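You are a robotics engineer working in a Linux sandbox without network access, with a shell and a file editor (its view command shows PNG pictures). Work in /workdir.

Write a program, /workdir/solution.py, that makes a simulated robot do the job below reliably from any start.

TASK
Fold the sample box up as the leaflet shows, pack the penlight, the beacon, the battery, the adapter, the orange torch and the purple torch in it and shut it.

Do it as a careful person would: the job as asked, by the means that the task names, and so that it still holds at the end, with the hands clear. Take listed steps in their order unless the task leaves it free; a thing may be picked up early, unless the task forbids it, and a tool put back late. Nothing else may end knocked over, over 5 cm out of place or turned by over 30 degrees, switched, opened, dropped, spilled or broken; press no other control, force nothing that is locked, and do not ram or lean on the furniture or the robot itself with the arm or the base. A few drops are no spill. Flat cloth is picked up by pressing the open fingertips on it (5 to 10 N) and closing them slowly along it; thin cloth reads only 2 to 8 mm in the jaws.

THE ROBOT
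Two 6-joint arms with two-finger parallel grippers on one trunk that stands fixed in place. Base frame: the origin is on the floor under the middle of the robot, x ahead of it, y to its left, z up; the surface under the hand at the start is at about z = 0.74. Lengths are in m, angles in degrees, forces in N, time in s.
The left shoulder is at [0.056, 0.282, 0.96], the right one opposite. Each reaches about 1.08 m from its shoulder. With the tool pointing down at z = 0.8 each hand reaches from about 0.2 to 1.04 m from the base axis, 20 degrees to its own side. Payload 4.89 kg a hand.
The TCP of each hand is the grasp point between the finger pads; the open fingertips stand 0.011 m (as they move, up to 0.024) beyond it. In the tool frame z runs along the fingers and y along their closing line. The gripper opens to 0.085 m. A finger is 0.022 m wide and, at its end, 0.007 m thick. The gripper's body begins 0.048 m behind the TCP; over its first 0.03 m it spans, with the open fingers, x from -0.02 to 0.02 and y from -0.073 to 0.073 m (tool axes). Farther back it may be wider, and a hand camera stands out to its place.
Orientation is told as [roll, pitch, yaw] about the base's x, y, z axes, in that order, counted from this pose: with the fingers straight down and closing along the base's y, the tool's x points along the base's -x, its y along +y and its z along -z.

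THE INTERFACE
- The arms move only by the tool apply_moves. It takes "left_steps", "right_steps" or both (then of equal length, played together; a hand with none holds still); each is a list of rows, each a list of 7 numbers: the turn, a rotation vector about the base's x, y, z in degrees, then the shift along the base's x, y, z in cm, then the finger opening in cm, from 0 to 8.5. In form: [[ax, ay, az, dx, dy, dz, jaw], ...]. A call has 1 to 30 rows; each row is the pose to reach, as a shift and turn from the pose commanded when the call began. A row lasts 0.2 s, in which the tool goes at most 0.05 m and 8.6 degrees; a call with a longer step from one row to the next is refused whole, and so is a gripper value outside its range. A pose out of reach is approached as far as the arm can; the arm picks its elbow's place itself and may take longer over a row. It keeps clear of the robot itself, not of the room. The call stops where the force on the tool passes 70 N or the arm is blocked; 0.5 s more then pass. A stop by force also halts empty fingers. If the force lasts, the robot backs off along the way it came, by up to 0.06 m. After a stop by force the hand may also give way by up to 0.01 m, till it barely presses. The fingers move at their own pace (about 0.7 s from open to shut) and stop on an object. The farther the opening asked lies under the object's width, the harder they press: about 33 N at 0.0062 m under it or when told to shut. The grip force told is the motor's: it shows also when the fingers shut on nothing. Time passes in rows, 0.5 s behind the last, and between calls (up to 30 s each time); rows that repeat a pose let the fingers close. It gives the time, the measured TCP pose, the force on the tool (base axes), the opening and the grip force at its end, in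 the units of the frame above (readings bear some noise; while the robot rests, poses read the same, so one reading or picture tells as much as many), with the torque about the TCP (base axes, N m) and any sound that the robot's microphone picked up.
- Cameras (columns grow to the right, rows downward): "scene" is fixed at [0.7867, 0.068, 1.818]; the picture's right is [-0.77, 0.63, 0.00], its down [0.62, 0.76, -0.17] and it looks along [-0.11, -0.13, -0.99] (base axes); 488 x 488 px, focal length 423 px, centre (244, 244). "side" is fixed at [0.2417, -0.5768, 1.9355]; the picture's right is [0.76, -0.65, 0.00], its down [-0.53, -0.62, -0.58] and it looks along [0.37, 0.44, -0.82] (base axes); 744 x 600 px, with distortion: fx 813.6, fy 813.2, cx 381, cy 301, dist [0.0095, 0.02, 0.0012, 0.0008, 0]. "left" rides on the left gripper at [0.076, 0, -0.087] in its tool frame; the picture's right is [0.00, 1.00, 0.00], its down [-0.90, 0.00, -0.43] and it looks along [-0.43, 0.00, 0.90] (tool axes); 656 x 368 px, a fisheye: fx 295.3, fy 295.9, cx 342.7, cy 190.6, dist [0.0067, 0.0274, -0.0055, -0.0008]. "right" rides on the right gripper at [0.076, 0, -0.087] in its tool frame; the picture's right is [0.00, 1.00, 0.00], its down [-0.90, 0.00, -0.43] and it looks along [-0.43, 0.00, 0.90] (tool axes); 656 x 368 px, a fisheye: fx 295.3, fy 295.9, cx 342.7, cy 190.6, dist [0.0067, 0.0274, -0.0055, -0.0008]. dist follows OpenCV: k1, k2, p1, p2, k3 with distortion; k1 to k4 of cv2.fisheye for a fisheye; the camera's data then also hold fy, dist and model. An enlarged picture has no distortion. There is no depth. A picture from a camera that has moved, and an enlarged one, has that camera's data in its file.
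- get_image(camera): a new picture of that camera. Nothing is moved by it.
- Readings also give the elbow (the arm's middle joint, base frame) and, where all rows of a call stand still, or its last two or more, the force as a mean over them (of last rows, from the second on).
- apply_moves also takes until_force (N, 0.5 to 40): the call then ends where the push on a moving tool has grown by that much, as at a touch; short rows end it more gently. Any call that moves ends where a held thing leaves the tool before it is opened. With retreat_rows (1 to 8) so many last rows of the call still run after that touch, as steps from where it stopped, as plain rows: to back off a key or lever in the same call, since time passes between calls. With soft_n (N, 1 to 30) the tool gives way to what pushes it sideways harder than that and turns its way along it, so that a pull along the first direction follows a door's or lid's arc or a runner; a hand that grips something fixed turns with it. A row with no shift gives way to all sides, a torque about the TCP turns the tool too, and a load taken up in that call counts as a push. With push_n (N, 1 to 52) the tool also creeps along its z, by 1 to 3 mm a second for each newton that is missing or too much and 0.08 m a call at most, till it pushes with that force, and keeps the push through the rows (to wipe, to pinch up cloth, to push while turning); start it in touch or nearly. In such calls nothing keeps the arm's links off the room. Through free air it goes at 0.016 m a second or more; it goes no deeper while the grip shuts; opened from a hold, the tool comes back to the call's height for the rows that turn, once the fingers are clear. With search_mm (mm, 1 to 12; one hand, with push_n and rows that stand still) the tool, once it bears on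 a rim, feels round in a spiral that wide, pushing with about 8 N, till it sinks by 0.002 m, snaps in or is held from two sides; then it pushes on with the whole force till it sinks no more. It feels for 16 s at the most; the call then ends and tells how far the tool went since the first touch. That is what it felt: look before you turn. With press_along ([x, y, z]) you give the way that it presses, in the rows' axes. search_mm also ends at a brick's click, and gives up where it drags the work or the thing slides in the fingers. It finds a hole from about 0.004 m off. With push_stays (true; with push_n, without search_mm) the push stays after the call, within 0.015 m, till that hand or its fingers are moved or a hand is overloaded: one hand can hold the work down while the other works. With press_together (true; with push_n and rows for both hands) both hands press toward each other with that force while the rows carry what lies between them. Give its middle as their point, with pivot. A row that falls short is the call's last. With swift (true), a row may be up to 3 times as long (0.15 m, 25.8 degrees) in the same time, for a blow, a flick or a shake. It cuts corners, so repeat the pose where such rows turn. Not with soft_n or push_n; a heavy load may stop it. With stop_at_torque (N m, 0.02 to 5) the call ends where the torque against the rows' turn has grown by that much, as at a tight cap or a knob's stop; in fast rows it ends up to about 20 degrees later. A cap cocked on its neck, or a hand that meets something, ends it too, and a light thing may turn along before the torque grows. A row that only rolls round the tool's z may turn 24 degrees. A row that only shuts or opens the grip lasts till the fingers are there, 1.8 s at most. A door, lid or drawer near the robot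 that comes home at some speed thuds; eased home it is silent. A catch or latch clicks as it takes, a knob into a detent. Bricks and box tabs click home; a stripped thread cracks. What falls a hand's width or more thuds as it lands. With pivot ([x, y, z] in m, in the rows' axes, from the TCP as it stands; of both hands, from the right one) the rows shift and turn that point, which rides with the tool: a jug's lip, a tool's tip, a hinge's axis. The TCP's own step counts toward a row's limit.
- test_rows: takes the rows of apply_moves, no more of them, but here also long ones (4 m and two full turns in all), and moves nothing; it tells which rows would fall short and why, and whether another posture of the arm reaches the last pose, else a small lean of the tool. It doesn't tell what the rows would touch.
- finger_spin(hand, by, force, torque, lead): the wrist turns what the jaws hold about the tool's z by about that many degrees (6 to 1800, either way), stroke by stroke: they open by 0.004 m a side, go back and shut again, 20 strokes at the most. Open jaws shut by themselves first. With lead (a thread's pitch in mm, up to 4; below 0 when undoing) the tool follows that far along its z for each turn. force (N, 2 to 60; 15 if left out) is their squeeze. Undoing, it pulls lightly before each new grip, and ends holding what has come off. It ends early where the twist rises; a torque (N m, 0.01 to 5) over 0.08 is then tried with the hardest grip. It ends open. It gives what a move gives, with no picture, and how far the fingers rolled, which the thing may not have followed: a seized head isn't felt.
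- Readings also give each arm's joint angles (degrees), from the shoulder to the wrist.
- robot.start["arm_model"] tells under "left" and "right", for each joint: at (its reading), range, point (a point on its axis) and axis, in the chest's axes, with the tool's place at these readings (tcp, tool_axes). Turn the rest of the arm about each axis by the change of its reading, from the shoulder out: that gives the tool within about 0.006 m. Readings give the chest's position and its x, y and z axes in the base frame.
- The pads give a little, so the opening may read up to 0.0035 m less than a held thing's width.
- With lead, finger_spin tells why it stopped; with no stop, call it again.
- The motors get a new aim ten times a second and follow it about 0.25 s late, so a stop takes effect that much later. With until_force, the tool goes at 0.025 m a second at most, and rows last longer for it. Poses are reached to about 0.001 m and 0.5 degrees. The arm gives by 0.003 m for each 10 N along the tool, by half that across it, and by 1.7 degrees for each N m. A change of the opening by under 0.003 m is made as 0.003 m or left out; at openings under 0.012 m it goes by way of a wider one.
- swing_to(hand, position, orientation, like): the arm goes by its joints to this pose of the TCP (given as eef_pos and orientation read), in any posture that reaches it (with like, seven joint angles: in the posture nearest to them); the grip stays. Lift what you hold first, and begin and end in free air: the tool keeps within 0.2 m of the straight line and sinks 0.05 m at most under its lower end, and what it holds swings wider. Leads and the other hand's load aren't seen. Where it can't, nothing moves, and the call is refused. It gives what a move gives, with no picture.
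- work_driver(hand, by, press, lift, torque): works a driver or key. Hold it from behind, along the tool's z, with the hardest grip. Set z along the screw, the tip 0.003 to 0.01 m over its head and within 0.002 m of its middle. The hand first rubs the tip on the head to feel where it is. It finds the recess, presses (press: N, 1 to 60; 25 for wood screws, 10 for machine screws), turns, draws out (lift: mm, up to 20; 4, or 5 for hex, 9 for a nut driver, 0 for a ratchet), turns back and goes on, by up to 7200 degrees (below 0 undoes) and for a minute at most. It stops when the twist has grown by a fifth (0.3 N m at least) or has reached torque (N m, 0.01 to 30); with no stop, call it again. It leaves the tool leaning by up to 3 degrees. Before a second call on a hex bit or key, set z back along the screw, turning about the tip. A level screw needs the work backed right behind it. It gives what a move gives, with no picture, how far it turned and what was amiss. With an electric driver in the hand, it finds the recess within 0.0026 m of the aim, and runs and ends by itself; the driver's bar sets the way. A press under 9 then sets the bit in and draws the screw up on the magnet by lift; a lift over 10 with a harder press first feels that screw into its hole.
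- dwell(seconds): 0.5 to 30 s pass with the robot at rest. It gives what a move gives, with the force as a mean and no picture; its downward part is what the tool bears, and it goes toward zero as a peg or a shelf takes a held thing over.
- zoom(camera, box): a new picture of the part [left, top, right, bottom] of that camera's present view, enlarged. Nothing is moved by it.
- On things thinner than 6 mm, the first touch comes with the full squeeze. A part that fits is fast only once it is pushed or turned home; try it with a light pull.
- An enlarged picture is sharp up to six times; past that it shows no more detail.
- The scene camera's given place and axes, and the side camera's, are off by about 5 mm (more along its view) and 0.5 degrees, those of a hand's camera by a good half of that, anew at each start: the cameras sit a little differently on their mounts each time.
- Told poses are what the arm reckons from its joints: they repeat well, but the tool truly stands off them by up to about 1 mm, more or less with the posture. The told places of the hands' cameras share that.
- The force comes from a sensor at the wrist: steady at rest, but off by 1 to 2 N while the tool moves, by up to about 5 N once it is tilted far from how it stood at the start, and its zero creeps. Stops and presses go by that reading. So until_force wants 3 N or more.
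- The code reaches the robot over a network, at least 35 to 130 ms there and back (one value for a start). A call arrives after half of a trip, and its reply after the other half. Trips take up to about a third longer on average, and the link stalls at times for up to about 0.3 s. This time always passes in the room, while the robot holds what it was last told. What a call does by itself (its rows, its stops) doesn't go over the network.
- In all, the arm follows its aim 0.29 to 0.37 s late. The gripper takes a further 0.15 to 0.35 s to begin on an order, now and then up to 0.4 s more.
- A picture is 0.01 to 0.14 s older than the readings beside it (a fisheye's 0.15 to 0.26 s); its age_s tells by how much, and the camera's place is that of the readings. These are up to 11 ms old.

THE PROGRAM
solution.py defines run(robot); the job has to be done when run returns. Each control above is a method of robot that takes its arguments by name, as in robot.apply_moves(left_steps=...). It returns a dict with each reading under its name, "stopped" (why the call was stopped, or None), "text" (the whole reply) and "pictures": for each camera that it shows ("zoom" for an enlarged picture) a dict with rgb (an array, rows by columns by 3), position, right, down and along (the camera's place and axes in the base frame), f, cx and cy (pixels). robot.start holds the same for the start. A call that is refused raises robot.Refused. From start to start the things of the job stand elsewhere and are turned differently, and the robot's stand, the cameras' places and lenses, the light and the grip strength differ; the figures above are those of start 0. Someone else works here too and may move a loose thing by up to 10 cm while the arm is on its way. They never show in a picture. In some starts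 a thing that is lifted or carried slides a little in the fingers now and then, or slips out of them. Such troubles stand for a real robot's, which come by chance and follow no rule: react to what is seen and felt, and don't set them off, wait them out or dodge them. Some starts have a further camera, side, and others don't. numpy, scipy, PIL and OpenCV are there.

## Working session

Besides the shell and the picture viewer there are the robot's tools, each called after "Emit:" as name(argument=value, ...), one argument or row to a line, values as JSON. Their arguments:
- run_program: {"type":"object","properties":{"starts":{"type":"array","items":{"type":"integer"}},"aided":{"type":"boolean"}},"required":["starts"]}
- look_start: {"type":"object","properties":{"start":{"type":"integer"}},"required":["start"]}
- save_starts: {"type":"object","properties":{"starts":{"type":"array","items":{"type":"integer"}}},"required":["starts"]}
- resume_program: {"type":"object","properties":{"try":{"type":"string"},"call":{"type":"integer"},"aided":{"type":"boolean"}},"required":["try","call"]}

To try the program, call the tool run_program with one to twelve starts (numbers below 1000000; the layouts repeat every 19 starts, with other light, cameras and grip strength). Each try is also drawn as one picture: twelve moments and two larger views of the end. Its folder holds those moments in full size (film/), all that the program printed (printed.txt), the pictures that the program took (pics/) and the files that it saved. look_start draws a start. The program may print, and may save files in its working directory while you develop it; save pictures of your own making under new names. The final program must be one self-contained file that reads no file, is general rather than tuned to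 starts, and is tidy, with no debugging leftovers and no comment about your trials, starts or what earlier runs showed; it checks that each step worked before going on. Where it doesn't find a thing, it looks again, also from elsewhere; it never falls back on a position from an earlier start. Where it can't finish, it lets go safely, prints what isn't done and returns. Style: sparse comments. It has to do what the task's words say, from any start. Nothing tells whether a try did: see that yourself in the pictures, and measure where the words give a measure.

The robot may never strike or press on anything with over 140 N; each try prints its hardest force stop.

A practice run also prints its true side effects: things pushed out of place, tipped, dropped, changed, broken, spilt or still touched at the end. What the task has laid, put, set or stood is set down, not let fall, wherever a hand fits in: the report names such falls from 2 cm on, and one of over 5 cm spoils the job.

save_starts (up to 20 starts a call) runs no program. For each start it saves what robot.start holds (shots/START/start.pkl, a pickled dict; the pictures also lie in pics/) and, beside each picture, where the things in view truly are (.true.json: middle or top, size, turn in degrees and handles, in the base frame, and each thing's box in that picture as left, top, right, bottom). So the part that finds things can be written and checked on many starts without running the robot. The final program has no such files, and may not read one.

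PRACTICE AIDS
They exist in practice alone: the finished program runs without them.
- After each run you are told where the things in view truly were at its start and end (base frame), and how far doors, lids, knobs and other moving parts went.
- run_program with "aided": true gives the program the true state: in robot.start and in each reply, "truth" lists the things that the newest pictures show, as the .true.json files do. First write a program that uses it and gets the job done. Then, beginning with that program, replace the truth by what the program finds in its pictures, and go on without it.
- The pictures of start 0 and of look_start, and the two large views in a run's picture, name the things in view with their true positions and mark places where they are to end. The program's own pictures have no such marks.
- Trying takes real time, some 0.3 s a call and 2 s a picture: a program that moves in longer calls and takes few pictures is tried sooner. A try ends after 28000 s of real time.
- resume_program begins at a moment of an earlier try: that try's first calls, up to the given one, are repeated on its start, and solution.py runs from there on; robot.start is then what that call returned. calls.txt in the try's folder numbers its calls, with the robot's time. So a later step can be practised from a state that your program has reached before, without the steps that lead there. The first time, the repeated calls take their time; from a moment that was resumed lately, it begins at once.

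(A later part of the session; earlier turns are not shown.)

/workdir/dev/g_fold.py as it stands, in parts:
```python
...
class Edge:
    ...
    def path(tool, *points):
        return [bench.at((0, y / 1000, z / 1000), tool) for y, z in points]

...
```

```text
truly, at the start (base frame, m): sample box middle [0.706, -0.067, 0.741], turned 10.0 degrees; penlight middle [0.785, 0.412, 0.749], turned -69.0 degrees; sample box inside top [0.706, -0.066, 0.743], turned 10.0 degrees; beacon middle [0.911, 0.068, 0.753], turned 17.0 degrees; battery middle [0.951, 0.232, 0.748], turned -19.0 degrees; adapter middle [0.958, -0.056, 0.751], turned 109.0 degrees; torch middle [0.641, -0.299, 0.751], turned -34.0 degrees; torch middle [0.847, -0.324, 0.751], turned 33.0 degrees; sample box lid flap middle [0.648, 0.261, 0.741], turned to 0.0 degrees (shut 90.0, open 0.0); sample box left lid wing middle [0.566, 0.142, 0.741], turned to 0.0 degrees (shut 90.0, open 0.0); sample box lid middle [0.667, 0.156, 0.741], turned to 0.0 degrees (shut 90.0, open 0.0); sample box right lid wing middle [0.766, 0.177, 0.741], turned to 0.0 degrees (shut 90.0, open 0.0); sample box back wall middle [0.686, 0.047, 0.741], turned to -0.0 degrees (shut 90.0, open 0.0); sample box left back ear middle [0.577, 0.027, 0.741], turned to 0.0 degrees (shut 90.0, open 0.0); sample box left front ear middle [0.617, -0.202, 0.741], turned to -0.0 degrees (shut 90.0, open 0.0); sample box right back ear middle [0.795, 0.066, 0.741], turned to 0.0 degrees (shut 90.0, open 0.0)
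truly, at the end (base frame, m): sample box middle [0.703, -0.067, 0.741], turned 10.0 degrees; penlight middle [0.689, -0.001, 0.752], turned 10.0 degrees; sample box inside top [0.703, -0.065, 0.743], turned 10.0 degrees; beacon middle [0.722, -0.118, 0.756], turned -64.0 degrees; battery middle [0.75, -0.076, 0.751], turned 9.0 degrees; adapter middle [0.676, -0.093, 0.754], turned 8.0 degrees; torch middle [0.659, -0.049, 0.754], turned 12.0 degrees; torch middle [0.73, -0.038, 0.754], turned 15.0 degrees; sample box wall top middle [0.718, -0.154, 0.791], turned to 88.9 degrees (shut 90.0, open 0.0); sample box front wall middle [0.719, -0.157, 0.766], turned to 89.4 degrees (shut 90.0, open 0.0); sample box left front ear middle [0.662, -0.164, 0.766], turned to 89.6 degrees (shut 90.0, open 0.0); sample box inner wall middle [0.717, -0.15, 0.766], turned to 90.2 degrees (shut 90.0, open 0.0); sample box lid flap middle [0.717, -0.146, 0.769], turned to 86.8 degrees (shut 90.0, open 0.0); sample box right front ear middle [0.774, -0.144, 0.766], turned to 89.6 degrees (shut 90.0, open 0.0); sample box lid middle [0.702, -0.06, 0.79], turned to 92.8 degrees (shut 90.0, open 0.0); short cell middle [0.795, -0.65, 0.748], turned 10.0 degrees
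truly, parts that move: sample box lid flap turns from 90 (shut) to 0 (open) degrees: 0 at the start, 0 to 104.1 on the way, 86.8 at the end; sample box left lid wing turns from 90 (shut) to 0 (open) degrees: 0 at the start, 0 to 158.5 on the way, 94.6 at the end; sample box lid turns from 90 (shut) to 0 (open) degrees: 0 at the start, -1.3 to 92.8 on the way, 92.8 at the end; sample box right lid wing turns from 90 (shut) to 0 (open) degrees: 0 at the start, 0 to 156.5 on the way, 93.3 at the end; sample box back wall turns from 90 (shut) to 0 (open) degrees: -0 at the start, -0.1 to 90.6 on the way, 87.5 at the end; sample box left back ear turns from 90 (shut) to 0 (open) degrees: 0 at the start, -76.7 to 160.7 on the way, 95.1 at the end; sample box left front ear turns from 90 (shut) to 0 (open) degrees: -0 at the start, -76.7 to 145.9 on the way, 89.6 at the end; sample box right back ear turns from 90 (shut) to 0 (open) degrees: 0 at the start, -72.2 to 158.2 on the way, 93.2 at the end
The box is folded, packed and shut.

start 118: the program ran to its end; ended at 955 s after 476 calls; force stops 0; side effects: none; picture: runs/097_start118/film.png
truly, at the start (base frame, m): sample box middle [0.643, -0.09, 0.741], turned 13.0 degrees; penlight middle [0.774, 0.275, 0.749], turned -144.0 degrees; sample box inside top [0.643, -0.089, 0.743], turned 13.0 degrees; beacon middle [0.793, 0.175, 0.753], turned 6.0 degrees; battery middle [1.008, 0.333, 0.748], turned 150.0 degrees; adapter middle [0.692, -0.411, 0.751], turned -34.0 degrees; torch middle [0.584, -0.33, 0.751], turned -22.0 degrees; torch middle [0.784, -0.342, 0.751], turned -26.0 degrees; sample box right lid wing middle [0.689, 0.157, 0.741], turned to 0.0 degrees (shut 90.0,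 open 0.0); sample box lid flap middle [0.566, 0.234, 0.741], turned to 0.0 degrees (shut 90.0, open 0.0); sample box lid middle [0.591, 0.131, 0.741], turned to 0.0 degrees (shut 90.0, open 0.0); sample box right back ear middle [0.724, 0.048, 0.741], turned to 0.0 degrees (shut 90.0, open 0.0); sample box left lid wing middle [0.492, 0.111, 0.741], turned to 0.0 degrees (shut 90.0, open 0.0); sample box back wall middle [0.616, 0.023, 0.741], turned to -0.0 degrees (shut 90.0, open 0.0); sample box left front ear middle [0.562, -0.23, 0.741], turned to -0.0 degrees (shut 90.0, open 0.0); sample box wall top middle [0.676, -0.231, 0.741], turned to -0.0 degrees (shut 90.0, open 0.0)
truly, at the end (base frame, m): sample box middle [0.642, -0.09, 0.741], turned 13.0 degrees; penlight middle [0.626, -0.026, 0.752], turned -166.0 degrees; sample box inside top [0.642, -0.089, 0.743], turned 13.0 degrees; beacon middle [0.665, -0.139, 0.756], turned -41.0 degrees; battery middle [0.687, -0.098, 0.751], turned -167.0 degrees; adapter middle [0.622, -0.117, 0.754], turned 11.0 degrees; torch middle [0.596, -0.074, 0.754], turned 16.0 degrees; torch middle [0.67, -0.058, 0.754], turned 16.0 degrees; sample box wall top middle [0.662, -0.177, 0.791], turned to 88.2 degrees (shut 90.0, open 0.0); sample box front wall middle [0.663, -0.18, 0.766], turned to 89.4 degrees (shut 90.0, open 0.0); sample box left front ear middle [0.606, -0.189, 0.766], turned to 89.6 degrees (shut 90.0, open 0.0); sample box inner wall middle [0.661, -0.173, 0.767], turned to 90.9 degrees (shut 90.0, open 0.0); sample box lid flap middle [0.66, -0.169, 0.769], turned to 86.9 degrees (shut 90.0, open 0.0); sample box right front ear middle [0.718, -0.164, 0.766], turned to 89.6 degrees (shut 90.0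, open 0.0); short cell middle [0.745, -0.65, 0.748], turned 10.0 degrees; sample box lid middle [0.641, -0.084, 0.79], turned to 92.8 degrees (shut 90.0, open 0.0)
truly, parts that move: sample box right lid wing turns from 90 (shut) to 0 (open) degrees: 0 at the start, 0 to 155.7 on the way, 92.8 at the end; sample box lid flap turns from 90 (shut) to 0 (open) degrees: 0 at the start, 0 to 106.4 on the way, 86.9 at the end; sample box lid turns from 90 (shut) to 0 (open) degrees: 0 at the start, -1.4 to 92.8 on the way, 92.8 at the end; sample box right back ear turns from 90 (shut) to 0 (open) degrees: 0 at the start, -73.2 to 158.3 on the way, 93.5 at the end; sample box left lid wing turns from 90 (shut) to 0 (open) degrees: 0 at the start, 0 to 157.8 on the way, 94.1 at the end; sample box back wall turns from 90 (shut) to 0 (open) degrees: -0 at the start, -0.1 to 90.6 on the way, 87.5 at the end; sample box left front ear turns from 90 (shut) to 0 (open) degrees: -0 at the start, -77.3 to 145.8 on the way, 89.6 at the end; sample box wall top turns from 90 (shut) to 0 (open) degrees: -0 at the start, -0 to 97.4 on the way, 88.2 at the end
The box is folded, packed and shut.

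start 119: the program ran to its end; ended at 1129 s after 578 calls; force stops 0; side effects: none; picture: runs/097_start119/film.png
truly, at the start (base frame, m): sample box middle [0.764, -0.169, 0.741], turned -19.0 degrees; penlight middle [0.729, 0.263, 0.749], turned -85.0 degrees; sample box inside top [0.764, -0.167, 0.743], turned -19.0 degrees; beacon middle [0.647, 0.1, 0.753], turned 21.0 degrees; battery middle [0.959, 0.237, 0.748], turned -12.0 degrees; adapter middle [0.975, -0.218, 0.751], turned 65.0 degrees; torch middle [0.648, -0.426, 0.751], turned -24.0 degrees; torch middle [0.889, -0.458, 0.751], turned 33.0 degrees; sample box left front ear middle [0.62, -0.243, 0.741], turned to -0.0 degrees (shut 90.0, open 0.0); sample box inner wall middle [0.707, -0.331, 0.741], turned to 0.0 degrees (shut 90.0, open 0.0); sample box wall top middle [0.716, -0.305, 0.741], turned to -0.0 degrees (shut 90.0, open 0.0); sample box front wall middle [0.725, -0.279, 0.741], turned to -0.0 degrees (shut 90.0, open 0.0); sample box left side middle [0.659, -0.132, 0.741], turned to 0.0 degrees (shut 90.0, open 0.0); sample box left lid wing middle [0.745, 0.082, 0.741], turned to 0.0 degrees (shut 90.0, open 0.0); sample box right front ear middle [0.829, -0.317, 0.741], turned to -0.0 degrees (shut 90.0, open 0.0); sample box left back ear middle [0.698, -0.023, 0.741], turned to 0.0 degrees (shut 90.0, open 0.0)
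truly, at the end (base frame, m): sample box middle [0.711, -0.005, 0.741], turned -22.0 degrees; penlight middle [0.734, 0.058, 0.752], turned -22.0 degrees; sample box inside top [0.712, -0.004, 0.743], turned -22.0 degrees; beacon middle [0.703, -0.056, 0.756], turned -91.0 degrees; battery middle [0.748, -0.039, 0.751], turned -24.0 degrees; adapter middle [0.675, -0.014, 0.754], turned -24.0 degrees; torch middle [0.684, 0.033, 0.754], turned -20.0 degrees; torch middle [0.752, 0.003, 0.754], turned -19.0 degrees; sample box wall top middle [0.678, -0.088, 0.79], turned to 91.1 degrees (shut 90.0, open 0.0); sample box front wall middle [0.677, -0.091, 0.766], turned to 89.4 degrees (shut 90.0, open 0.0); sample box left front ear middle [0.625, -0.066, 0.766], turned to 89.6 degrees (shut 90.0, open 0.0); sample box inner wall middle [0.68, -0.084, 0.766], turned to 88.0 degrees (shut 90.0, open 0.0); sample box lid flap middle [0.681, -0.08, 0.77], turned to 86.9 degrees (shut 90.0, open 0.0); sample box right front ear middle [0.732, -0.109, 0.766], turned to 89.6 degrees (shut 90.0, open 0.0); sample box lid middle [0.714, 0.001, 0.79], turned to 92.8 degrees (shut 90.0, open 0.0); sample box left lid wing middle [0.638, 0.028, 0.771], turned to 94.2 degrees (shut 90.0, open 0.0)
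truly, parts that move: sample box left front ear turns from 90 (shut) to 0 (open) degrees: -0 at the start, -75.4 to 145.7 on the way, 89.6 at the end; sample box inner wall turns from 90 (shut) to 0 (open) degrees: 0 at the start, 0 to 107.6 on the way, 88 at the end; sample box wall top turns from 90 (shut) to 0 (open) degrees: -0 at the start, -0 to 97.4 on the way, 91.1 at the end; sample box front wall turns from 90 (shut) to 0 (open) degrees: -0 at the start, -0.1 to 90.5 on the way, 89.4 at the end; sample box left side turns from 90 (shut) to 0 (open) degrees: 0 at the start, 0 to 159.9 on the way, 89.9 at the end; sample box left lid wing turns from 90 (shut) to 0 (open) degrees: 0 at the start, 0 to 157.8 on the way, 94.2 at the end; sample box right front ear turns from 90 (shut) to 0 (open) degrees: -0 at the start, -72.7 to 148.9 on the way, 89.6 at the end; sample box left back ear turns from 90 (shut) to 0 (open) degrees: 0 at the start, -75.4 to 155.5 on the way, 92 at the end
The box is folded, packed and shut.

start 120: the program ran to its end; ended at 941 s after 489 calls; force stops 0; side effects: none; picture: runs/097_start120/film.png
truly, at the start (base frame, m): sample box middle [0.719, -0.106, 0.741], turned 24.0 degrees; penlight middle [0.786, 0.272, 0.749], turned 163.0 degrees; sample box inside top [0.718, -0.104, 0.743], turned 24.0 degrees; beacon middle [1.005, 0.156, 0.753], turned -125.0 degrees; battery middle [0.881, 0.094, 0.748], turned 170.0 degrees; adapter middle [0.835, -0.398, 0.751], turned 26.0 degrees; torch middle [0.616, -0.428, 0.751], turned -21.0 degrees; torch middle [0.856, -0.307, 0.751], turned -13.0 degrees; sample box lid flap middle [0.585, 0.2, 0.741], turned to 0.0 degrees (shut 90.0, open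 0.0); sample box left lid wing middle [0.533, 0.065, 0.741], turned to 0.0 degrees (shut 90.0, open 0.0); sample box left front ear middle [0.664, -0.258, 0.741], turned to -0.0 degrees (shut 90.0, open 0.0); sample box lid middle [0.627, 0.102, 0.741], turned to 0.0 degrees (shut 90.0, open 0.0); sample box left side middle [0.617, -0.15, 0.741], turned to 0.0 degrees (shut 90.0, open 0.0); sample box right lid wing middle [0.719, 0.146, 0.741], turned to 0.0 degrees (shut 90.0, open 0.0); sample box left back ear middle [0.571, -0.044, 0.741], turned to 0.0 degrees (shut 90.0, open 0.0); sample box back wall middle [0.672, 0.001, 0.741], turned to -0.0 degrees (shut 90.0, open 0.0)
truly, at the end (base frame, m): sample box middle [0.716, -0.103, 0.741], turned 24.0 degrees; sample box inside top [0.715, -0.102, 0.743], turned 24.0 degrees; beacon middle [0.746, -0.147, 0.756], turned 169.0 degrees; battery middle [0.762, -0.102, 0.751], turned -158.0 degrees; adapter middle [0.699, -0.134, 0.754], turned 24.0 degrees; torch middle [0.671, -0.097, 0.754], turned 26.0 degrees; torch middle [0.737, -0.067, 0.754], turned 27.0 degrees; sample box wall top middle [0.752, -0.184, 0.791], turned to 88.1 degrees (shut 90.0, open 0.0); sample box front wall middle [0.753, -0.187, 0.766], turned to 89.4 degrees (shut 90.0, open 0.0); sample box left front ear middle [0.699, -0.207, 0.766], turned to 89.6 degrees (shut 90.0, open 0.0); sample box inner wall middle [0.75, -0.181, 0.767], turned to 91.1 degrees (shut 90.0, open 0.0); sample box lid flap middle [0.748, -0.177, 0.769], turned to 86.8 degrees (shut 90.0, open 0.0); sample box right front ear middle [0.804, -0.161, 0.766], turned to 89.6 degrees (shut 90.0, open 0.0); leaflet middle [1.028, -0.17, 0.873], turned -89.0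 degrees; sample box lid middle [0.713, -0.097, 0.79], turned to 92.9 degrees (shut 90.0, open 0.0); sample box left side middle [0.637, -0.138, 0.766], turned to 90.0 degrees (shut 90.0, open 0.0)
truly, parts that move: sample box lid flap turns from 90 (shut) to 0 (open) degrees: 0 at the start, 0 to 105.3 on the way, 86.8 at the end; sample box left lid wing turns from 90 (shut) to 0 (open) degrees: 0 at the start, 0 to 157.1 on the way, 93.7 at the end; sample box left front ear turns from 90 (shut) to 0 (open) degrees: -0 at the start, -77.1 to 143.1 on the way, 89.6 at the end; sample box lid turns from 90 (shut) to 0 (open) degrees: 0 at the start, -1.1 to 92.9 on the way, 92.9 at the end; sample box left side turns from 90 (shut) to 0 (open) degrees: 0 at the start, 0 to 160.4 on the way, 90 at the end; sample box right lid wing turns from 90 (shut) to 0 (open) degrees: 0 at the start, 0 to 155.2 on the way, 92.5 at the end; sample box left back ear turns from 90 (shut) to 0 (open) degrees: 0 at the start, -77.1 to 157.4 on the way, 93 at the end; sample box back wall turns from 90 (shut) to 0 (open) degrees: -0 at the start, -0.1 to 90.6 on the way, 87.5 at the end
The box is folded, packed and shut.

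start 121: the program ran to its end; ended at 870 s after 440 calls; force stops 0; side effects: none; picture: runs/097_start121/film.png
truly, at the start (base frame, m): sample box middle [0.685, -0.038, 0.741], turned 20.0 degrees; penlight middle [0.693, 0.374, 0.749], turned -8.0 degrees; sample box inside top [0.684, -0.036, 0.743], turned 20.0 degrees; beacon middle [0.9, 0.1, 0.753], turned 73.0 degrees; battery middle [0.886, 0.227, 0.748], turned -132.0 degrees; adapter middle [0.68, -0.475, 0.751], turned 5.0 degrees; torch middle [0.671, -0.289, 0.751], turned 12.0 degrees; torch middle [0.799, -0.421, 0.751], turned 37.0 degrees; sample box left lid wing middle [0.51, 0.143, 0.741], turned to 0.0 degrees (shut 90.0, open 0.0); sample box lid middle [0.606, 0.175, 0.741], turned to -0.0 degrees (shut 90.0, open 0.0); sample box left back ear middle [0.541, 0.032, 0.741], turned to 0.0 degrees (shut 90.0, open 0.0); sample box lid flap middle [0.569, 0.275, 0.741], turned to 0.0 degrees (shut 90.0, open 0.0); sample box back wall middle [0.644, 0.071, 0.741], turned to -0.0 degrees (shut 90.0, open 0.0); sample box right lid wing middle [0.7, 0.213, 0.741], turned to 0.0 degrees (shut 90.0, open 0.0); sample box right back ear middle [0.749, 0.109, 0.741], turned to 0.0 degrees (shut 90.0, open 0.0); sample box left side middle [0.581, -0.077, 0.741], turned to 0.0 degrees (shut 90.0, open 0.0)
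truly, at the end (base frame, m): sample box middle [0.68, -0.038, 0.741], turned 20.0 degrees; penlight middle [0.654, 0.023, 0.752], turned 19.0 degrees; sample box inside top [0.679, -0.036, 0.743], turned 20.0 degrees; beacon middle [0.707, -0.084, 0.756], turned 3.0 degrees; battery middle [0.726, -0.042, 0.751], turned -163.0 degrees; adapter middle [0.661, -0.069, 0.754], turned 18.0 degrees; torch middle [0.634, -0.028, 0.754], turned 20.0 degrees; torch middle [0.704, -0.004, 0.754], turned 20.0 degrees; sample box wall top middle [0.71, -0.121, 0.791], turned to 88.2 degrees (shut 90.0, open 0.0); sample box front wall middle [0.711, -0.125, 0.766], turned to 89.4 degrees (shut 90.0, open 0.0); sample box left front ear middle [0.656, -0.141, 0.766], turned to 89.6 degrees (shut 90.0, open 0.0); sample box inner wall middle [0.709, -0.118, 0.767], turned to 91.0 degrees (shut 90.0, open 0.0); sample box lid flap middle [0.707, -0.114, 0.77], turned to 86.9 degrees (shut 90.0, open 0.0); sample box right front ear middle [0.764, -0.102, 0.766], turned to 89.6 degrees (shut 90.0, open 0.0); sample box lid middle [0.677, -0.031, 0.79], turned to 92.7 degrees (shut 90.0, open 0.0); sample box left side middle [0.598, -0.067, 0.766], turned to 89.9 degrees (shut 90.0, open 0.0)
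truly, parts that move: sample box left lid wing turns from 90 (shut) to 0 (open) degrees: 0 at the start, 0 to 156.2 on the way, 92.8 at the end; sample box lid turns from 90 (shut) to 0 (open) degrees: -0 at the start, -0.3 to 92.7 on the way, 92.7 at the end; sample box left back ear turns from 90 (shut) to 0 (open) degrees: 0 at the start, -76.8 to 158.2 on the way, 93.5 at the end; sample box lid flap turns from 90 (shut) to 0 (open) degrees: 0 at the start, 0 to 101.3 on the way, 86.9 at the end; sample box back wall turns from 90 (shut) to 0 (open) degrees: -0 at the start, -0.1 to 90.6 on the way, 87.4 at the end; sample box right lid wing turns from 90 (shut) to 0 (open) degrees: 0 at the start, 0 to 153.6 on the way, 91.5 at the end; sample box right back ear turns from 90 (shut) to 0 (open) degrees: 0 at the start, -72.4 to 159.7 on the way, 94.4 at the end; sample box left side turns from 90 (shut) to 0 (open) degrees: 0 at the start, 0 to 160.3 on the way, 89.9 at the end
The box is folded, packed and shut.

start 122: the program ran to its end; ended at 926 s after 453 calls; force stops 0; side effects: none; picture: runs/097_start122/film.png
truly, at the start (base frame, m): sample box middle [0.585, -0.109, 0.741], turned -9.0 degrees; penlight middle [0.843, 0.335, 0.749], turned -44.0 degrees; sample box inside top [0.585, -0.107, 0.743], turned -9.0 degrees; beacon middle [0.501, 0.23, 0.753], turned -65.0 degrees; battery middle [0.491, 0.307, 0.748], turned -140.0 degrees; adapter middle [0.886, -0.319, 0.751], turned -26.0 degrees; torch middle [0.555, -0.437, 0.751], turned 4.0 degrees; torch middle [0.751, -0.27, 0.751], turned -13.0 degrees; sample box left lid wing middle [0.522, 0.135, 0.741], turned to 0.0 degrees (shut 90.0, open 0.0);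 sample box lid middle [0.621, 0.116, 0.741], turned to 0.0 degrees (shut 90.0, open 0.0); sample box lid flap middle [0.638, 0.221, 0.741], turned to 0.0 degrees (shut 90.0, open 0.0); sample box inner wall middle [0.558, -0.278, 0.741], turned to 0.0 degrees (shut 90.0, open 0.0); sample box wall top middle [0.562, -0.251, 0.741], turned to -0.0 degrees (shut 90.0, open 0.0); sample box front wall middle [0.567, -0.224, 0.741], turned to -0.0 degrees (shut 90.0, open 0.0); sample box left back ear middle [0.494, 0.023, 0.741], turned to 0.0 degrees (shut 90.0, open 0.0); sample box left front ear middle [0.457, -0.207, 0.741], turned to -0.0 degrees (shut 90.0, open 0.0)
truly, at the end (base frame, m): sample box middle [0.58, -0.11, 0.741], turned -9.0 degrees; sample box inside top [0.58, -0.109, 0.743], turned -9.0 degrees; beacon middle [0.582, -0.163, 0.756], turned -118.0 degrees; battery middle [0.618, -0.135, 0.751], turned 168.0 degrees; adapter middle [0.548, -0.128, 0.754], turned -11.0 degrees; torch middle [0.544, -0.081, 0.754], turned -7.0 degrees; torch middle [0.617, -0.092, 0.754], turned -8.0 degrees; sample box wall top middle [0.566, -0.198, 0.791], turned to 88.4 degrees (shut 90.0, open 0.0); sample box front wall middle [0.565, -0.201, 0.766], turned to 89.4 degrees (shut 90.0, open 0.0); sample box left front ear middle [0.509, -0.189, 0.766], turned to 89.6 degrees (shut 90.0, open 0.0); sample box inner wall middle [0.566, -0.194, 0.767], turned to 90.8 degrees (shut 90.0, open 0.0); sample box lid flap middle [0.567, -0.19, 0.768], turned to 86.6 degrees (shut 90.0, open 0.0); sample box right front ear middle [0.622, -0.207, 0.766], turned to 89.6 degrees (shut 90.0, open 0.0); sample box lid middle [0.581, -0.103, 0.789], turned to 93.1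 degrees (shut 90.0, open 0.0); sample box left side middle [0.494, -0.097, 0.766], turned to 90.0 degrees (shut 90.0, open 0.0); sample box left lid wing middle [0.501, -0.094, 0.77], turned to 94.0 degrees (shut 90.0, open 0.0)
truly, parts that move: sample box left lid wing turns from 90 (shut) to 0 (open) degrees: 0 at the start, 0 to 157.6 on the way, 94 at the end; sample box lid turns from 90 (shut) to 0 (open) degrees: 0 at the start, -1.3 to 93.1 on the way, 93.1 at the end; sample box lid flap turns from 90 (shut) to 0 (open) degrees: 0 at the start, 0 to 101.8 on the way, 86.6 at the end; sample box inner wall turns from 90 (shut) to 0 (open) degrees: 0 at the start, 0 to 107.1 on the way, 90.8 at the end; sample box wall top turns from 90 (shut) to 0 (open) degrees: -0 at the start, -0 to 97.6 on the way, 88.4 at the end; sample box front wall turns from 90 (shut) to 0 (open) degrees: -0 at the start, -0.1 to 90.5 on the way, 89.4 at the end; sample box left back ear turns from 90 (shut) to 0 (open) degrees: 0 at the start, -76.4 to 157.8 on the way, 92.4 at the end; sample box left front ear turns from 90 (shut) to 0 (open) degrees: -0 at the start, -76.5 to 147.2 on the way, 89.6 at the end
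The box is folded, packed and shut.

start 123: the program ran to its end; ended at 1052 s after 539 calls; force stops 0; side effects: none; picture: runs/097_start123/film.png
truly, at the start (base frame, m): sample box middle [0.694, 0.009, 0.741], turned -7.0 degrees; penlight middle [0.625, 0.428, 0.749], turned -39.0 degrees; sample box inside top [0.694, 0.01, 0.743], turned -7.0 degrees; beacon middle [0.807, 0.423, 0.753], turned 71.0 degrees; battery middle [0.894, 0.204, 0.748], turned -98.0 degrees; adapter middle [0.935, 0.01, 0.751], turned 51.0 degrees; torch middle [0.62, -0.229, 0.751], turned -4.0 degrees; torch middle [0.869, -0.204, 0.751], turned 3.0 degrees; sample box left front ear middle [0.57, -0.095, 0.741], turned to -0.0 degrees (shut 90.0, open 0.0); sample box inner wall middle [0.674, -0.162, 0.741], turned to 0.0 degrees (shut 90.0, open 0.0); sample box wall top middle [0.677, -0.134, 0.741], turned to -0.0 degrees (shut 90.0, open 0.0); sample box front wall middle [0.68, -0.107, 0.741], turned to -0.0 degrees (shut 90.0, open 0.0); sample box left lid wing middle [0.621, 0.25, 0.741], turned to 0.0 degrees (shut 90.0, open 0.0); sample box left side middle [0.584, 0.022, 0.741], turned to 0.0 degrees (shut 90.0, open 0.0); sample box lid middle [0.721, 0.234, 0.741], turned to 0.0 degrees (shut 90.0, open 0.0); sample box lid flap middle [0.734, 0.34, 0.741], turned to 0.0 degrees (shut 90.0, open 0.0)
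truly, at the end (base frame, m): sample box middle [0.692, 0.012, 0.741], turned -7.0 degrees; penlight middle [0.697, 0.079, 0.752], turned -7.0 degrees; sample box inside top [0.692, 0.014, 0.743], turned -7.0 degrees; beacon middle [0.698, -0.039, 0.756], turned -26.0 degrees; battery middle [0.736, -0.012, 0.751], turned -8.0 degrees; adapter middle [0.66, -0.007, 0.754], turned -9.0 degrees; torch middle [0.655, 0.041, 0.754], turned -5.0 degrees; torch middle [0.729, 0.032, 0.754], turned -4.0 degrees; sample box wall top middle [0.68, -0.076, 0.791], turned to 87.4 degrees (shut 90.0, open 0.0); sample box front wall middle [0.68, -0.079, 0.766], turned to 89.4 degrees (shut 90.0, open 0.0); sample box left front ear middle [0.624, -0.068, 0.766], turned to 89.6 degrees (shut 90.0, open 0.0); sample box inner wall middle [0.681, -0.072, 0.767], turned to 91.8 degrees (shut 90.0, open 0.0); sample box lid flap middle [0.681, -0.068, 0.77], turned to 86.9 degrees (shut 90.0, open 0.0); sample box right front ear middle [0.737, -0.083, 0.766], turned to 89.6 degrees (shut 90.0, open 0.0); sample box lid middle [0.692, 0.019, 0.79], turned to 92.7 degrees (shut 90.0, open 0.0); sample box left lid wing middle [0.612, 0.026, 0.771], turned to 93.6 degrees (shut 90.0, open 0.0)
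truly, parts that move: sample box left front ear turns from 90 (shut) to 0 (open) degrees: -0 at the start, -75.3 to 145.4 on the way, 89.6 at the end; sample box inner wall turns from 90 (shut) to 0 (open) degrees: 0 at the start, 0 to 106.3 on the way, 91.8 at the end; sample box wall top turns from 90 (shut) to 0 (open) degrees: -0 at the start, -0 to 97.5 on the way, 87.4 at the end; sample box front wall turns from 90 (shut) to 0 (open) degrees: -0 at the start, -0.1 to 90.5 on the way, 89.4 at the end; sample box left lid wing turns from 90 (shut) to 0 (open) degrees: 0 at the start, 0 to 156.9 on the way, 93.6 at the end; sample box left side turns from 90 (shut) to 0 (open) degrees: 0 at the start, 0 to 159.8 on the way, 89.9 at the end; sample box lid turns from 90 (shut) to 0 (open) degrees: 0 at the start, -1.1 to 92.7 on the way, 92.7 at the end; sample box lid flap turns from 90 (shut) to 0 (open) degrees: 0 at the start, 0 to 100.7 on the way, 86.9 at the end
The box is folded, packed and shut.

start 124: the program ran to its end; ended at 1085 s after 539 calls; force stops 0; side effects: none; picture: runs/097_start124/film.png
truly, at the start (base frame, m): sample box middle [0.75, -0.064, 0.741], turned -11.0 degrees; penlight middle [0.787, 0.436, 0.749], turned 111.0 degrees; sample box inside top [0.75, -0.063, 0.743], turned -11.0 degrees; beacon middle [0.677, 0.442, 0.753], turned -161.0 degrees; battery middle [0.908, 0.336, 0.748], turned 71.0 degrees; adapter middle [0.953, 0.0, 0.751], turned -143.0 degrees; torch middle [0.6, -0.267, 0.751], turned -11.0 degrees; torch middle [0.71, -0.289, 0.751], turned -16.0 degrees; sample box left front ear middle [0.619, -0.159, 0.741], turned to -0.0 degrees (shut 90.0, open 0.0); sample box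 left side middle [0.641, -0.044, 0.741], turned to 0.0 degrees (shut 90.0, open 0.0); sample box front wall middle [0.728, -0.179, 0.741], turned to -0.0 degrees (shut 90.0, open 0.0); sample box wall top middle [0.723, -0.206, 0.741], turned to -0.0 degrees (shut 90.0, open 0.0); sample box inner wall middle [0.718, -0.233, 0.741], turned to 0.0 degrees (shut 90.0, open 0.0); sample box left back ear middle [0.662, 0.07, 0.741], turned to 0.0 degrees (shut 90.0, open 0.0); sample box left lid wing middle [0.693, 0.181, 0.741], turned to 0.0 degrees (shut 90.0, open 0.0); sample box right front ear middle [0.837, -0.2, 0.741], turned to -0.0 degrees (shut 90.0, open 0.0)
truly, at the end (base frame, m): sample box middle [0.725, -0.057, 0.741], turned -11.0 degrees; penlight middle [0.735, 0.008, 0.752], turned 171.0 degrees; sample box inside top [0.725, -0.056, 0.743], turned -11.0 degrees; beacon middle [0.725, -0.112, 0.756], turned 98.0 degrees; battery middle [0.767, -0.083, 0.751], turned 168.0 degrees; adapter middle [0.678, -0.07, 0.754], turned 168.0 degrees; torch middle [0.69, -0.025, 0.754], turned -7.0 degrees; torch middle [0.763, -0.039, 0.754], turned -8.0 degrees; sample box wall top middle [0.708, -0.144, 0.791], turned to 87.0 degrees (shut 90.0, open 0.0); sample box front wall middle [0.708, -0.148, 0.766], turned to 89.4 degrees (shut 90.0, open 0.0); sample box left front ear middle [0.652, -0.133, 0.766], turned to 89.6 degrees (shut 90.0, open 0.0); sample box inner wall middle [0.709, -0.141, 0.767], turned to 92.2 degrees (shut 90.0, open 0.0); sample box lid flap middle [0.71, -0.136, 0.768], turned to 86.5 degrees (shut 90.0, open 0.0); sample box right front ear middle [0.765, -0.155, 0.766], turned to 89.6 degrees (shut 90.0, open 0.0);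 sample box lid middle [0.726, -0.05, 0.789], turned to 93.2 degrees (shut 90.0, open 0.0); red gear middle [0.635, -0.625, 0.752], turned -90.0 degrees
truly, parts that move: sample box left front ear turns from 90 (shut) to 0 (open) degrees: -0 at the start, -75.9 to 146.7 on the way, 89.6 at the end; sample box left side turns from 90 (shut) to 0 (open) degrees: 0 at the start, 0 to 160 on the way, 89.9 at the end; sample box front wall turns from 90 (shut) to 0 (open) degrees: -0 at the start, -0.1 to 90.5 on the way, 89.4 at the end; sample box wall top turns from 90 (shut) to 0 (open) degrees: -0 at the start, -0 to 97.3 on the way, 87 at the end; sample box inner wall turns from 90 (shut) to 0 (open) degrees: 0 at the start, 0 to 105.9 on the way, 92.2 at the end; sample box left back ear turns from 90 (shut) to 0 (open) degrees: 0 at the start, -75.9 to 157.8 on the way, 93.4 at the end; sample box left lid wing turns from 90 (shut) to 0 (open) degrees: 0 at the start, 0 to 156.9 on the way, 93.6 at the end; sample box right front ear turns from 90 (shut) to 0 (open) degrees: -0 at the start, -73.6 to 146.9 on the way, 89.6 at the end
The box is folded, packed and shut.

start 125: the program ran to its end; ended at 896 s after 439 calls; force stops 0; side effects: none; picture: runs/097_start125/film.png
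truly, at the start (base frame, m): sample box middle [0.61, -0.162, 0.741], turned -1.0 degrees; penlight middle [0.61, 0.291, 0.749], turned 56.0 degrees; sample box inside top [0.61, -0.16, 0.743], turned -1.0 degrees; beacon middle [0.774, 0.316, 0.753], turned -12.0 degrees; battery middle [0.765, 0.164, 0.748], turned 3.0 degrees; adapter middle [0.684, -0.553, 0.751], turned -22.0 degrees; torch middle [0.503, -0.378, 0.751], turned 6.0 degrees; torch middle [0.691, -0.407, 0.751], turned 32.0 degrees; sample box left lid wing middle [0.514, 0.071, 0.741], turned to 0.0 degrees (shut 90.0, open 0.0); sample box lid middle [0.615, 0.066, 0.741], turned to 0.0 degrees (shut 90.0, open 0.0); sample box inner wall middle [0.606, -0.333, 0.741], turned to 0.0 degrees (shut 90.0, open 0.0); sample box lid flap middle [0.617, 0.172, 0.741], turned to 0.0 degrees (shut 90.0, open 0.0); sample box wall top middle [0.607, -0.306, 0.741], turned to -0.0 degrees (shut 90.0, open 0.0); sample box left back ear middle [0.502, -0.044, 0.741], turned to 0.0 degrees (shut 90.0, open 0.0); sample box back wall middle [0.612, -0.045, 0.741], turned to -0.0 degrees (shut 90.0, open 0.0); sample box front wall middle [0.607, -0.278, 0.741], turned to -0.0 degrees (shut 90.0, open 0.0)
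truly, at the end (base frame, m): sample box middle [0.606, -0.162, 0.741], turned -2.0 degrees; penlight middle [0.607, -0.096, 0.752], turned -2.0 degrees; sample box inside top [0.606, -0.16, 0.743], turned -2.0 degrees; beacon middle [0.616, -0.212, 0.756], turned -103.0 degrees; battery middle [0.652, -0.182, 0.751], turned -4.0 degrees; adapter middle [0.577, -0.183, 0.754], turned -3.0 degrees; torch middle [0.567, -0.137, 0.754], turned 0.0 degrees; torch middle [0.642, -0.14, 0.754], turned 1.0 degrees; sample box wall top middle [0.603, -0.251, 0.791], turned to 88.3 degrees (shut 90.0, open 0.0); sample box front wall middle [0.603, -0.254, 0.766], turned to 89.4 degrees (shut 90.0, open 0.0); sample box left front ear middle [0.546, -0.249, 0.766], turned to 89.6 degrees (shut 90.0, open 0.0); sample box inner wall middle [0.603, -0.247, 0.767], turned to 90.8 degrees (shut 90.0, open 0.0); sample box lid flap middle [0.604, -0.242, 0.769], turned to 86.6 degrees (shut 90.0, open 0.0); sample box right front ear middle [0.661, -0.252, 0.766], turned to 89.6 degrees (shut 90.0, open 0.0); sample box lid middle [0.606, -0.155, 0.79], turned to 93.0 degrees (shut 90.0, open 0.0); sample box left side middle [0.52, -0.159, 0.766], turned to 90.0 degrees (shut 90.0, open 0.0)
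truly, parts that move: sample box left lid wing turns from 90 (shut) to 0 (open) degrees: 0 at the start, 0 to 158 on the way, 94.1 at the end; sample box lid turns from 90 (shut) to 0 (open) degrees: 0 at the start, -1.3 to 93 on the way, 93 at the end; sample box inner wall turns from 90 (shut) to 0 (open) degrees: 0 at the start, 0 to 105.2 on the way, 90.8 at the end; sample box lid flap turns from 90 (shut) to 0 (open) degrees: 0 at the start, 0 to 102.6 on the way, 86.6 at the end; sample box wall top turns from 90 (shut) to 0 (open) degrees: -0 at the start, -0 to 97.4 on the way, 88.3 at the end; sample box left back ear turns from 90 (shut) to 0 (open) degrees: 0 at the start, -77.1 to 157.8 on the way, 89.4 at the end; sample box back wall turns from 90 (shut) to 0 (open) degrees: -0 at the start, -0.1 to 90.6 on the way, 87.5 at the end; sample box front wall turns from 90 (shut) to 0 (open) degrees: -0 at the start, -0.1 to 90.5 on the way, 89.4 at the end
The box is folded, packed and shut.
```

```bash
cd /workdir/runs && ls 097_start120 097_start120/film; ls 097_start120/pics | tail -24; for s in 120 122; do echo == $s; cat 097_start$s/printed.txt; done; cat ../dev/m.py; ls 097_start120/pics | grep -c png
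```

```text
097_start120:
calls.txt
film
film.png
pics
printed.txt
solution.py

097_start120/film:
00_0s.png
01_42s.png
02_68s.png
03_109s.png
04_162s.png
05_224s.png
06_288s.png
07_406s.png
08_560s.png
09_729s.png
10_809s.png
11_941s.png
481_right.json
481_right.png
489_right.json
489_right.png
492_right.json
492_right.png
495_right.json
495_right.png
501_left.json
501_left.png
503_right.json
503_right.png
510_right.json
510_right.png
513_right.json
513_right.png
516_left.json
516_left.png
518_right.json
518_right.png
540_left.json
540_left.png
542_right.json
542_right.png
== 120
The box is folded, packed and shut.
== 122
The box is folded, packed and shut.
import sys, glob, cv2, numpy as np, os
# montage: m.py run cols size [patterns]
run = sorted(glob.glob(f'/workdir/runs/{sys.argv[1]}*'))[-1] if sys.argv[1] != 'last' else max(glob.glob('/workdir/runs/*'), key=os.path.getmtime)
cols = int(sys.argv[2]); W = int(sys.argv[3])
fs = [f for p in (sys.argv[4:] or ['s*.png']) for f in sorted(glob.glob(run + '/' + p)) if f.endswith('png')]
ims = []
for f in fs:
    im = cv2.imread(f); im = cv2.resize(im, (W, int(im.shape[0] * W / im.shape[1])), interpolation=cv2.INTER_AREA if W < im.shape[1] else cv2.INTER_CUBIC)
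    cv2.putText(im, os.path.basename(f)[:-4], (4, 16), 0, 0.55, (0, 0, 255), 2); ims.append(im)
rows = []
for i in range(0, len(ims), cols):
    r = ims[i:i + cols]; H = max(x.shape[0] for x in r)
    r = [np.pad(x, ((0, H - x.shape[0]), (0, 0), (0, 0))) for x in r] + [np.zeros((H, W, 3), np.uint8)] * (cols - len(r))
    rows.append(np.hstack(r))
cv2.imwrite('/workdir/tmp/a.png', np.vstack(rows)); print(run, len(ims))
74
```

View /workdir/runs/097_start120/film.png

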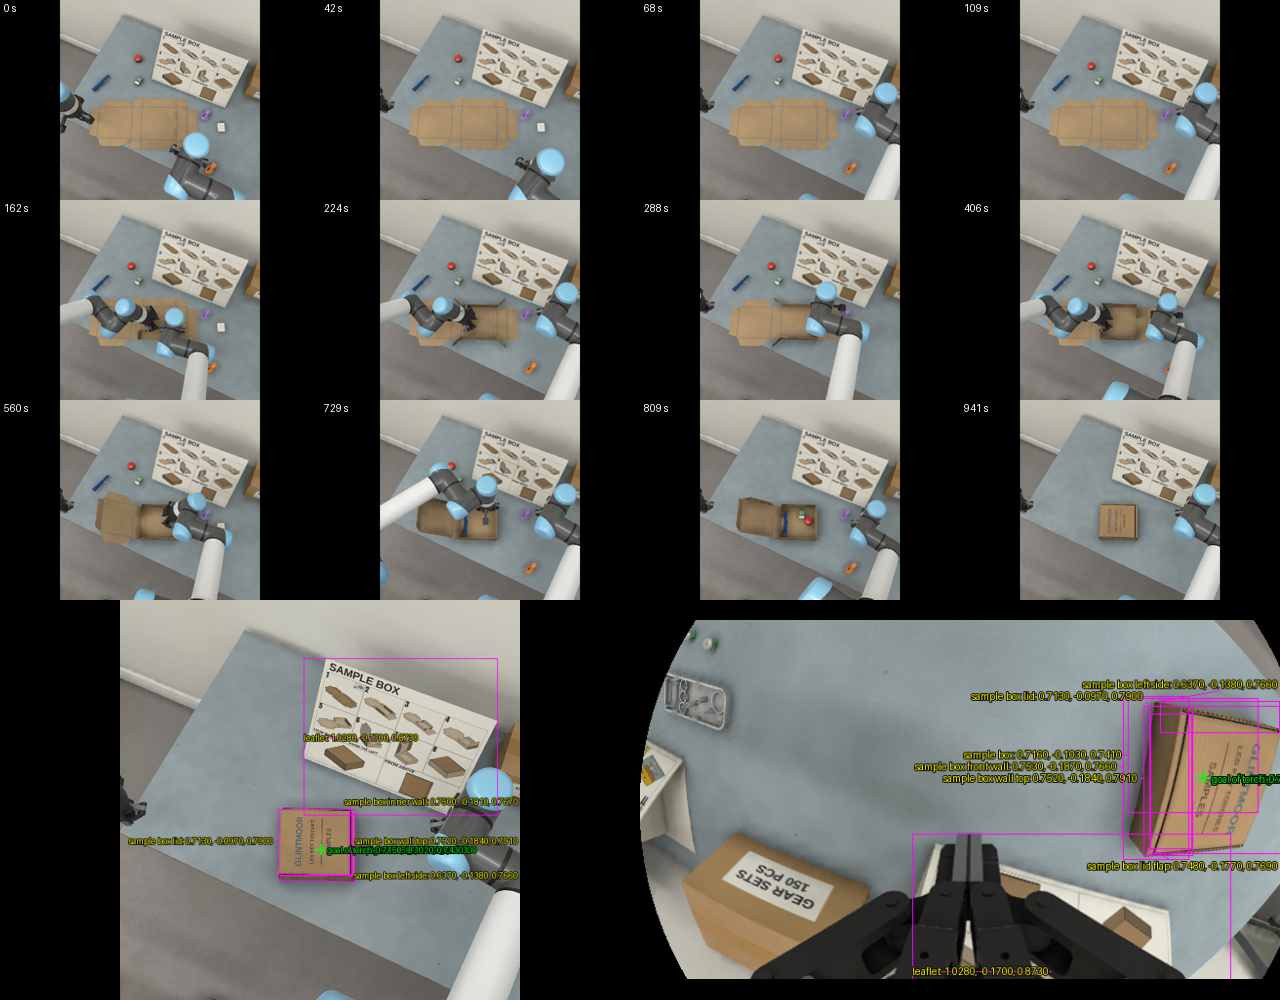

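View /workdir/runs/097_start122/film.png

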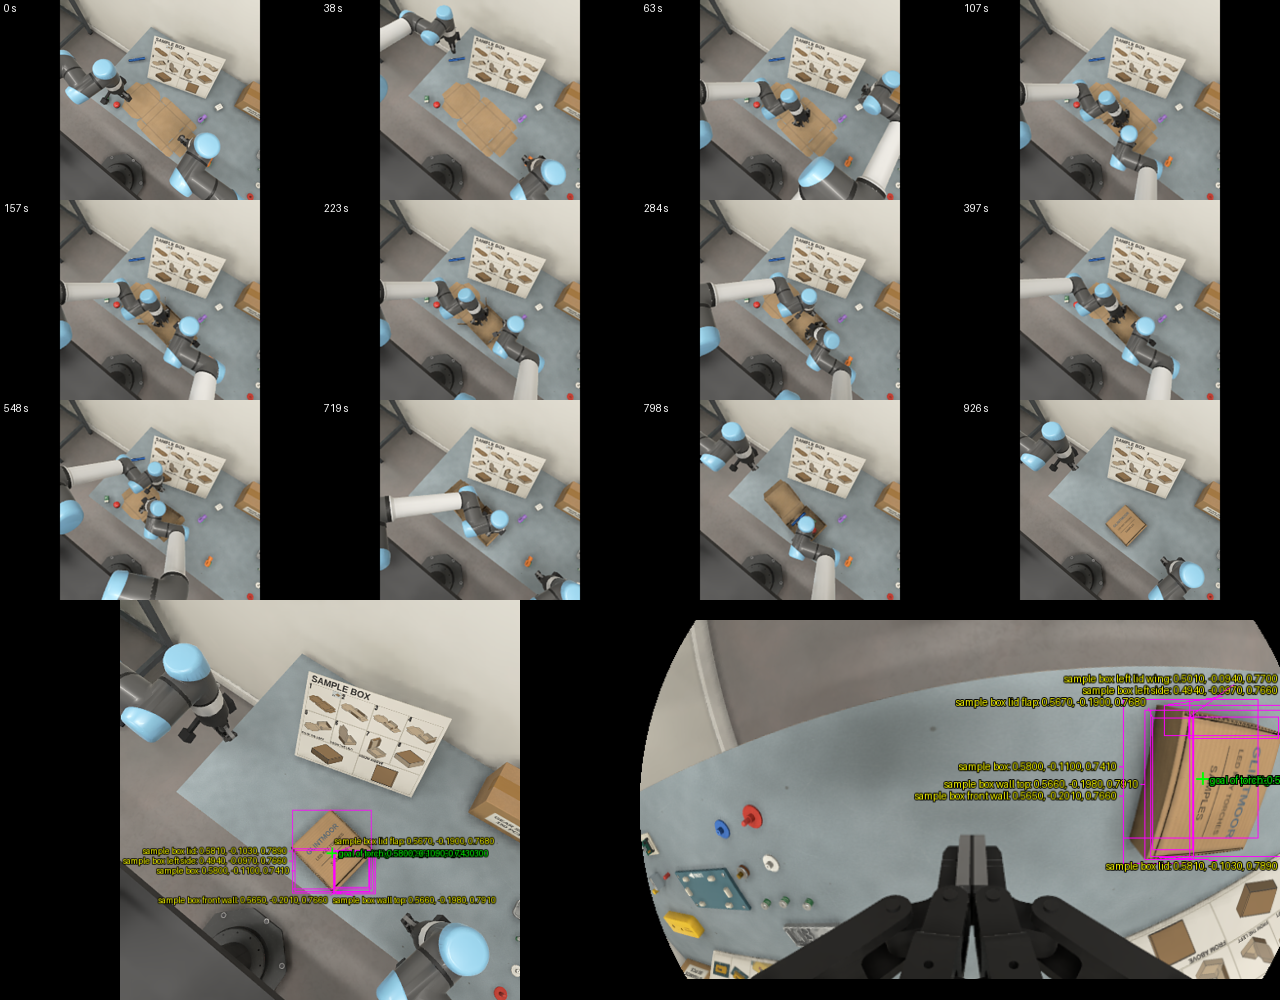

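```bash
cd /workdir/runs && cat > /workdir/dev/last_look.py <<'E'
import sys, glob, cv2, numpy as np, os, re
run = sys.argv[1]
ims = []
for d in sorted(glob.glob(f'/workdir/runs/{run}_start*')):
    fs = sorted(glob.glob(d + '/pics/*.png'), key=lambda f: int(os.path.basename(f).split('_')[0]))
    f = fs[-6]
    im = cv2.imread(f)[20:300, 150:540]
    cv2.putText(im, d.split('start')[-1] + ' ' + os.path.basename(f)[:-4], (4, 16), 0, 0.55, (0, 0, 255), 2)
    ims.append(im)
while len(ims) % 4: ims.append(ims[0] * 0)
cv2.imwrite('/workdir/tmp/a.png', np.vstack([np.hstack(ims[i:i + 4]) for i in range(0, len(ims), 4)]))
E
python3 /workdir/dev/last_look.py 097
python3 - <<'E'
import cv2, numpy as np, glob
fs=sorted(glob.glob('/workdir/runs/097_start120/film/*.png'))
a,b=[cv2.imread(f,0).astype(np.float32) for f in (fs[0],fs[-1])]
print(a.shape)
s=a.shape[0]/400
r=(slice(int(70*s),int(150*s)),slice(int(210*s),int(320*s)))
print('leaflet shift px',cv2.phaseCorrelate(a[r],b[r]))
E
head -30 097_start120/calls.txt | cut -c1-220
```

```text
(400, 640)
leaflet shift px ((-0.02224976862481043, 0.01153541106255318), 0.6599568298459053)
1 3.5 s apply_moves
2 4.5 s dwell
3 4.5 s get_image
4 8.4 s apply_moves
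5 9.5 s dwell
6 9.5 s get_image
7 12.4 s apply_moves
8 13.5 s dwell
9 13.5 s get_image
10 17.0 s apply_moves
11 18.1 s dwell
12 18.1 s get_image
13 21.6 s apply_moves
14 22.6 s dwell
15 22.7 s get_image
16 26.2 s apply_moves
17 27.2 s dwell
18 27.3 s get_image
19 31.9 s apply_moves
20 35.0 s apply_moves
21 36.0 s dwell
22 36.0 s get_image
23 39.5 s apply_moves
24 42.2 s apply_moves
25 43.2 s dwell
26 43.2 s get_image
27 47.1 s apply_moves
28 48.1 s dwell
29 48.2 s get_image
30 51.9 s apply_moves
```

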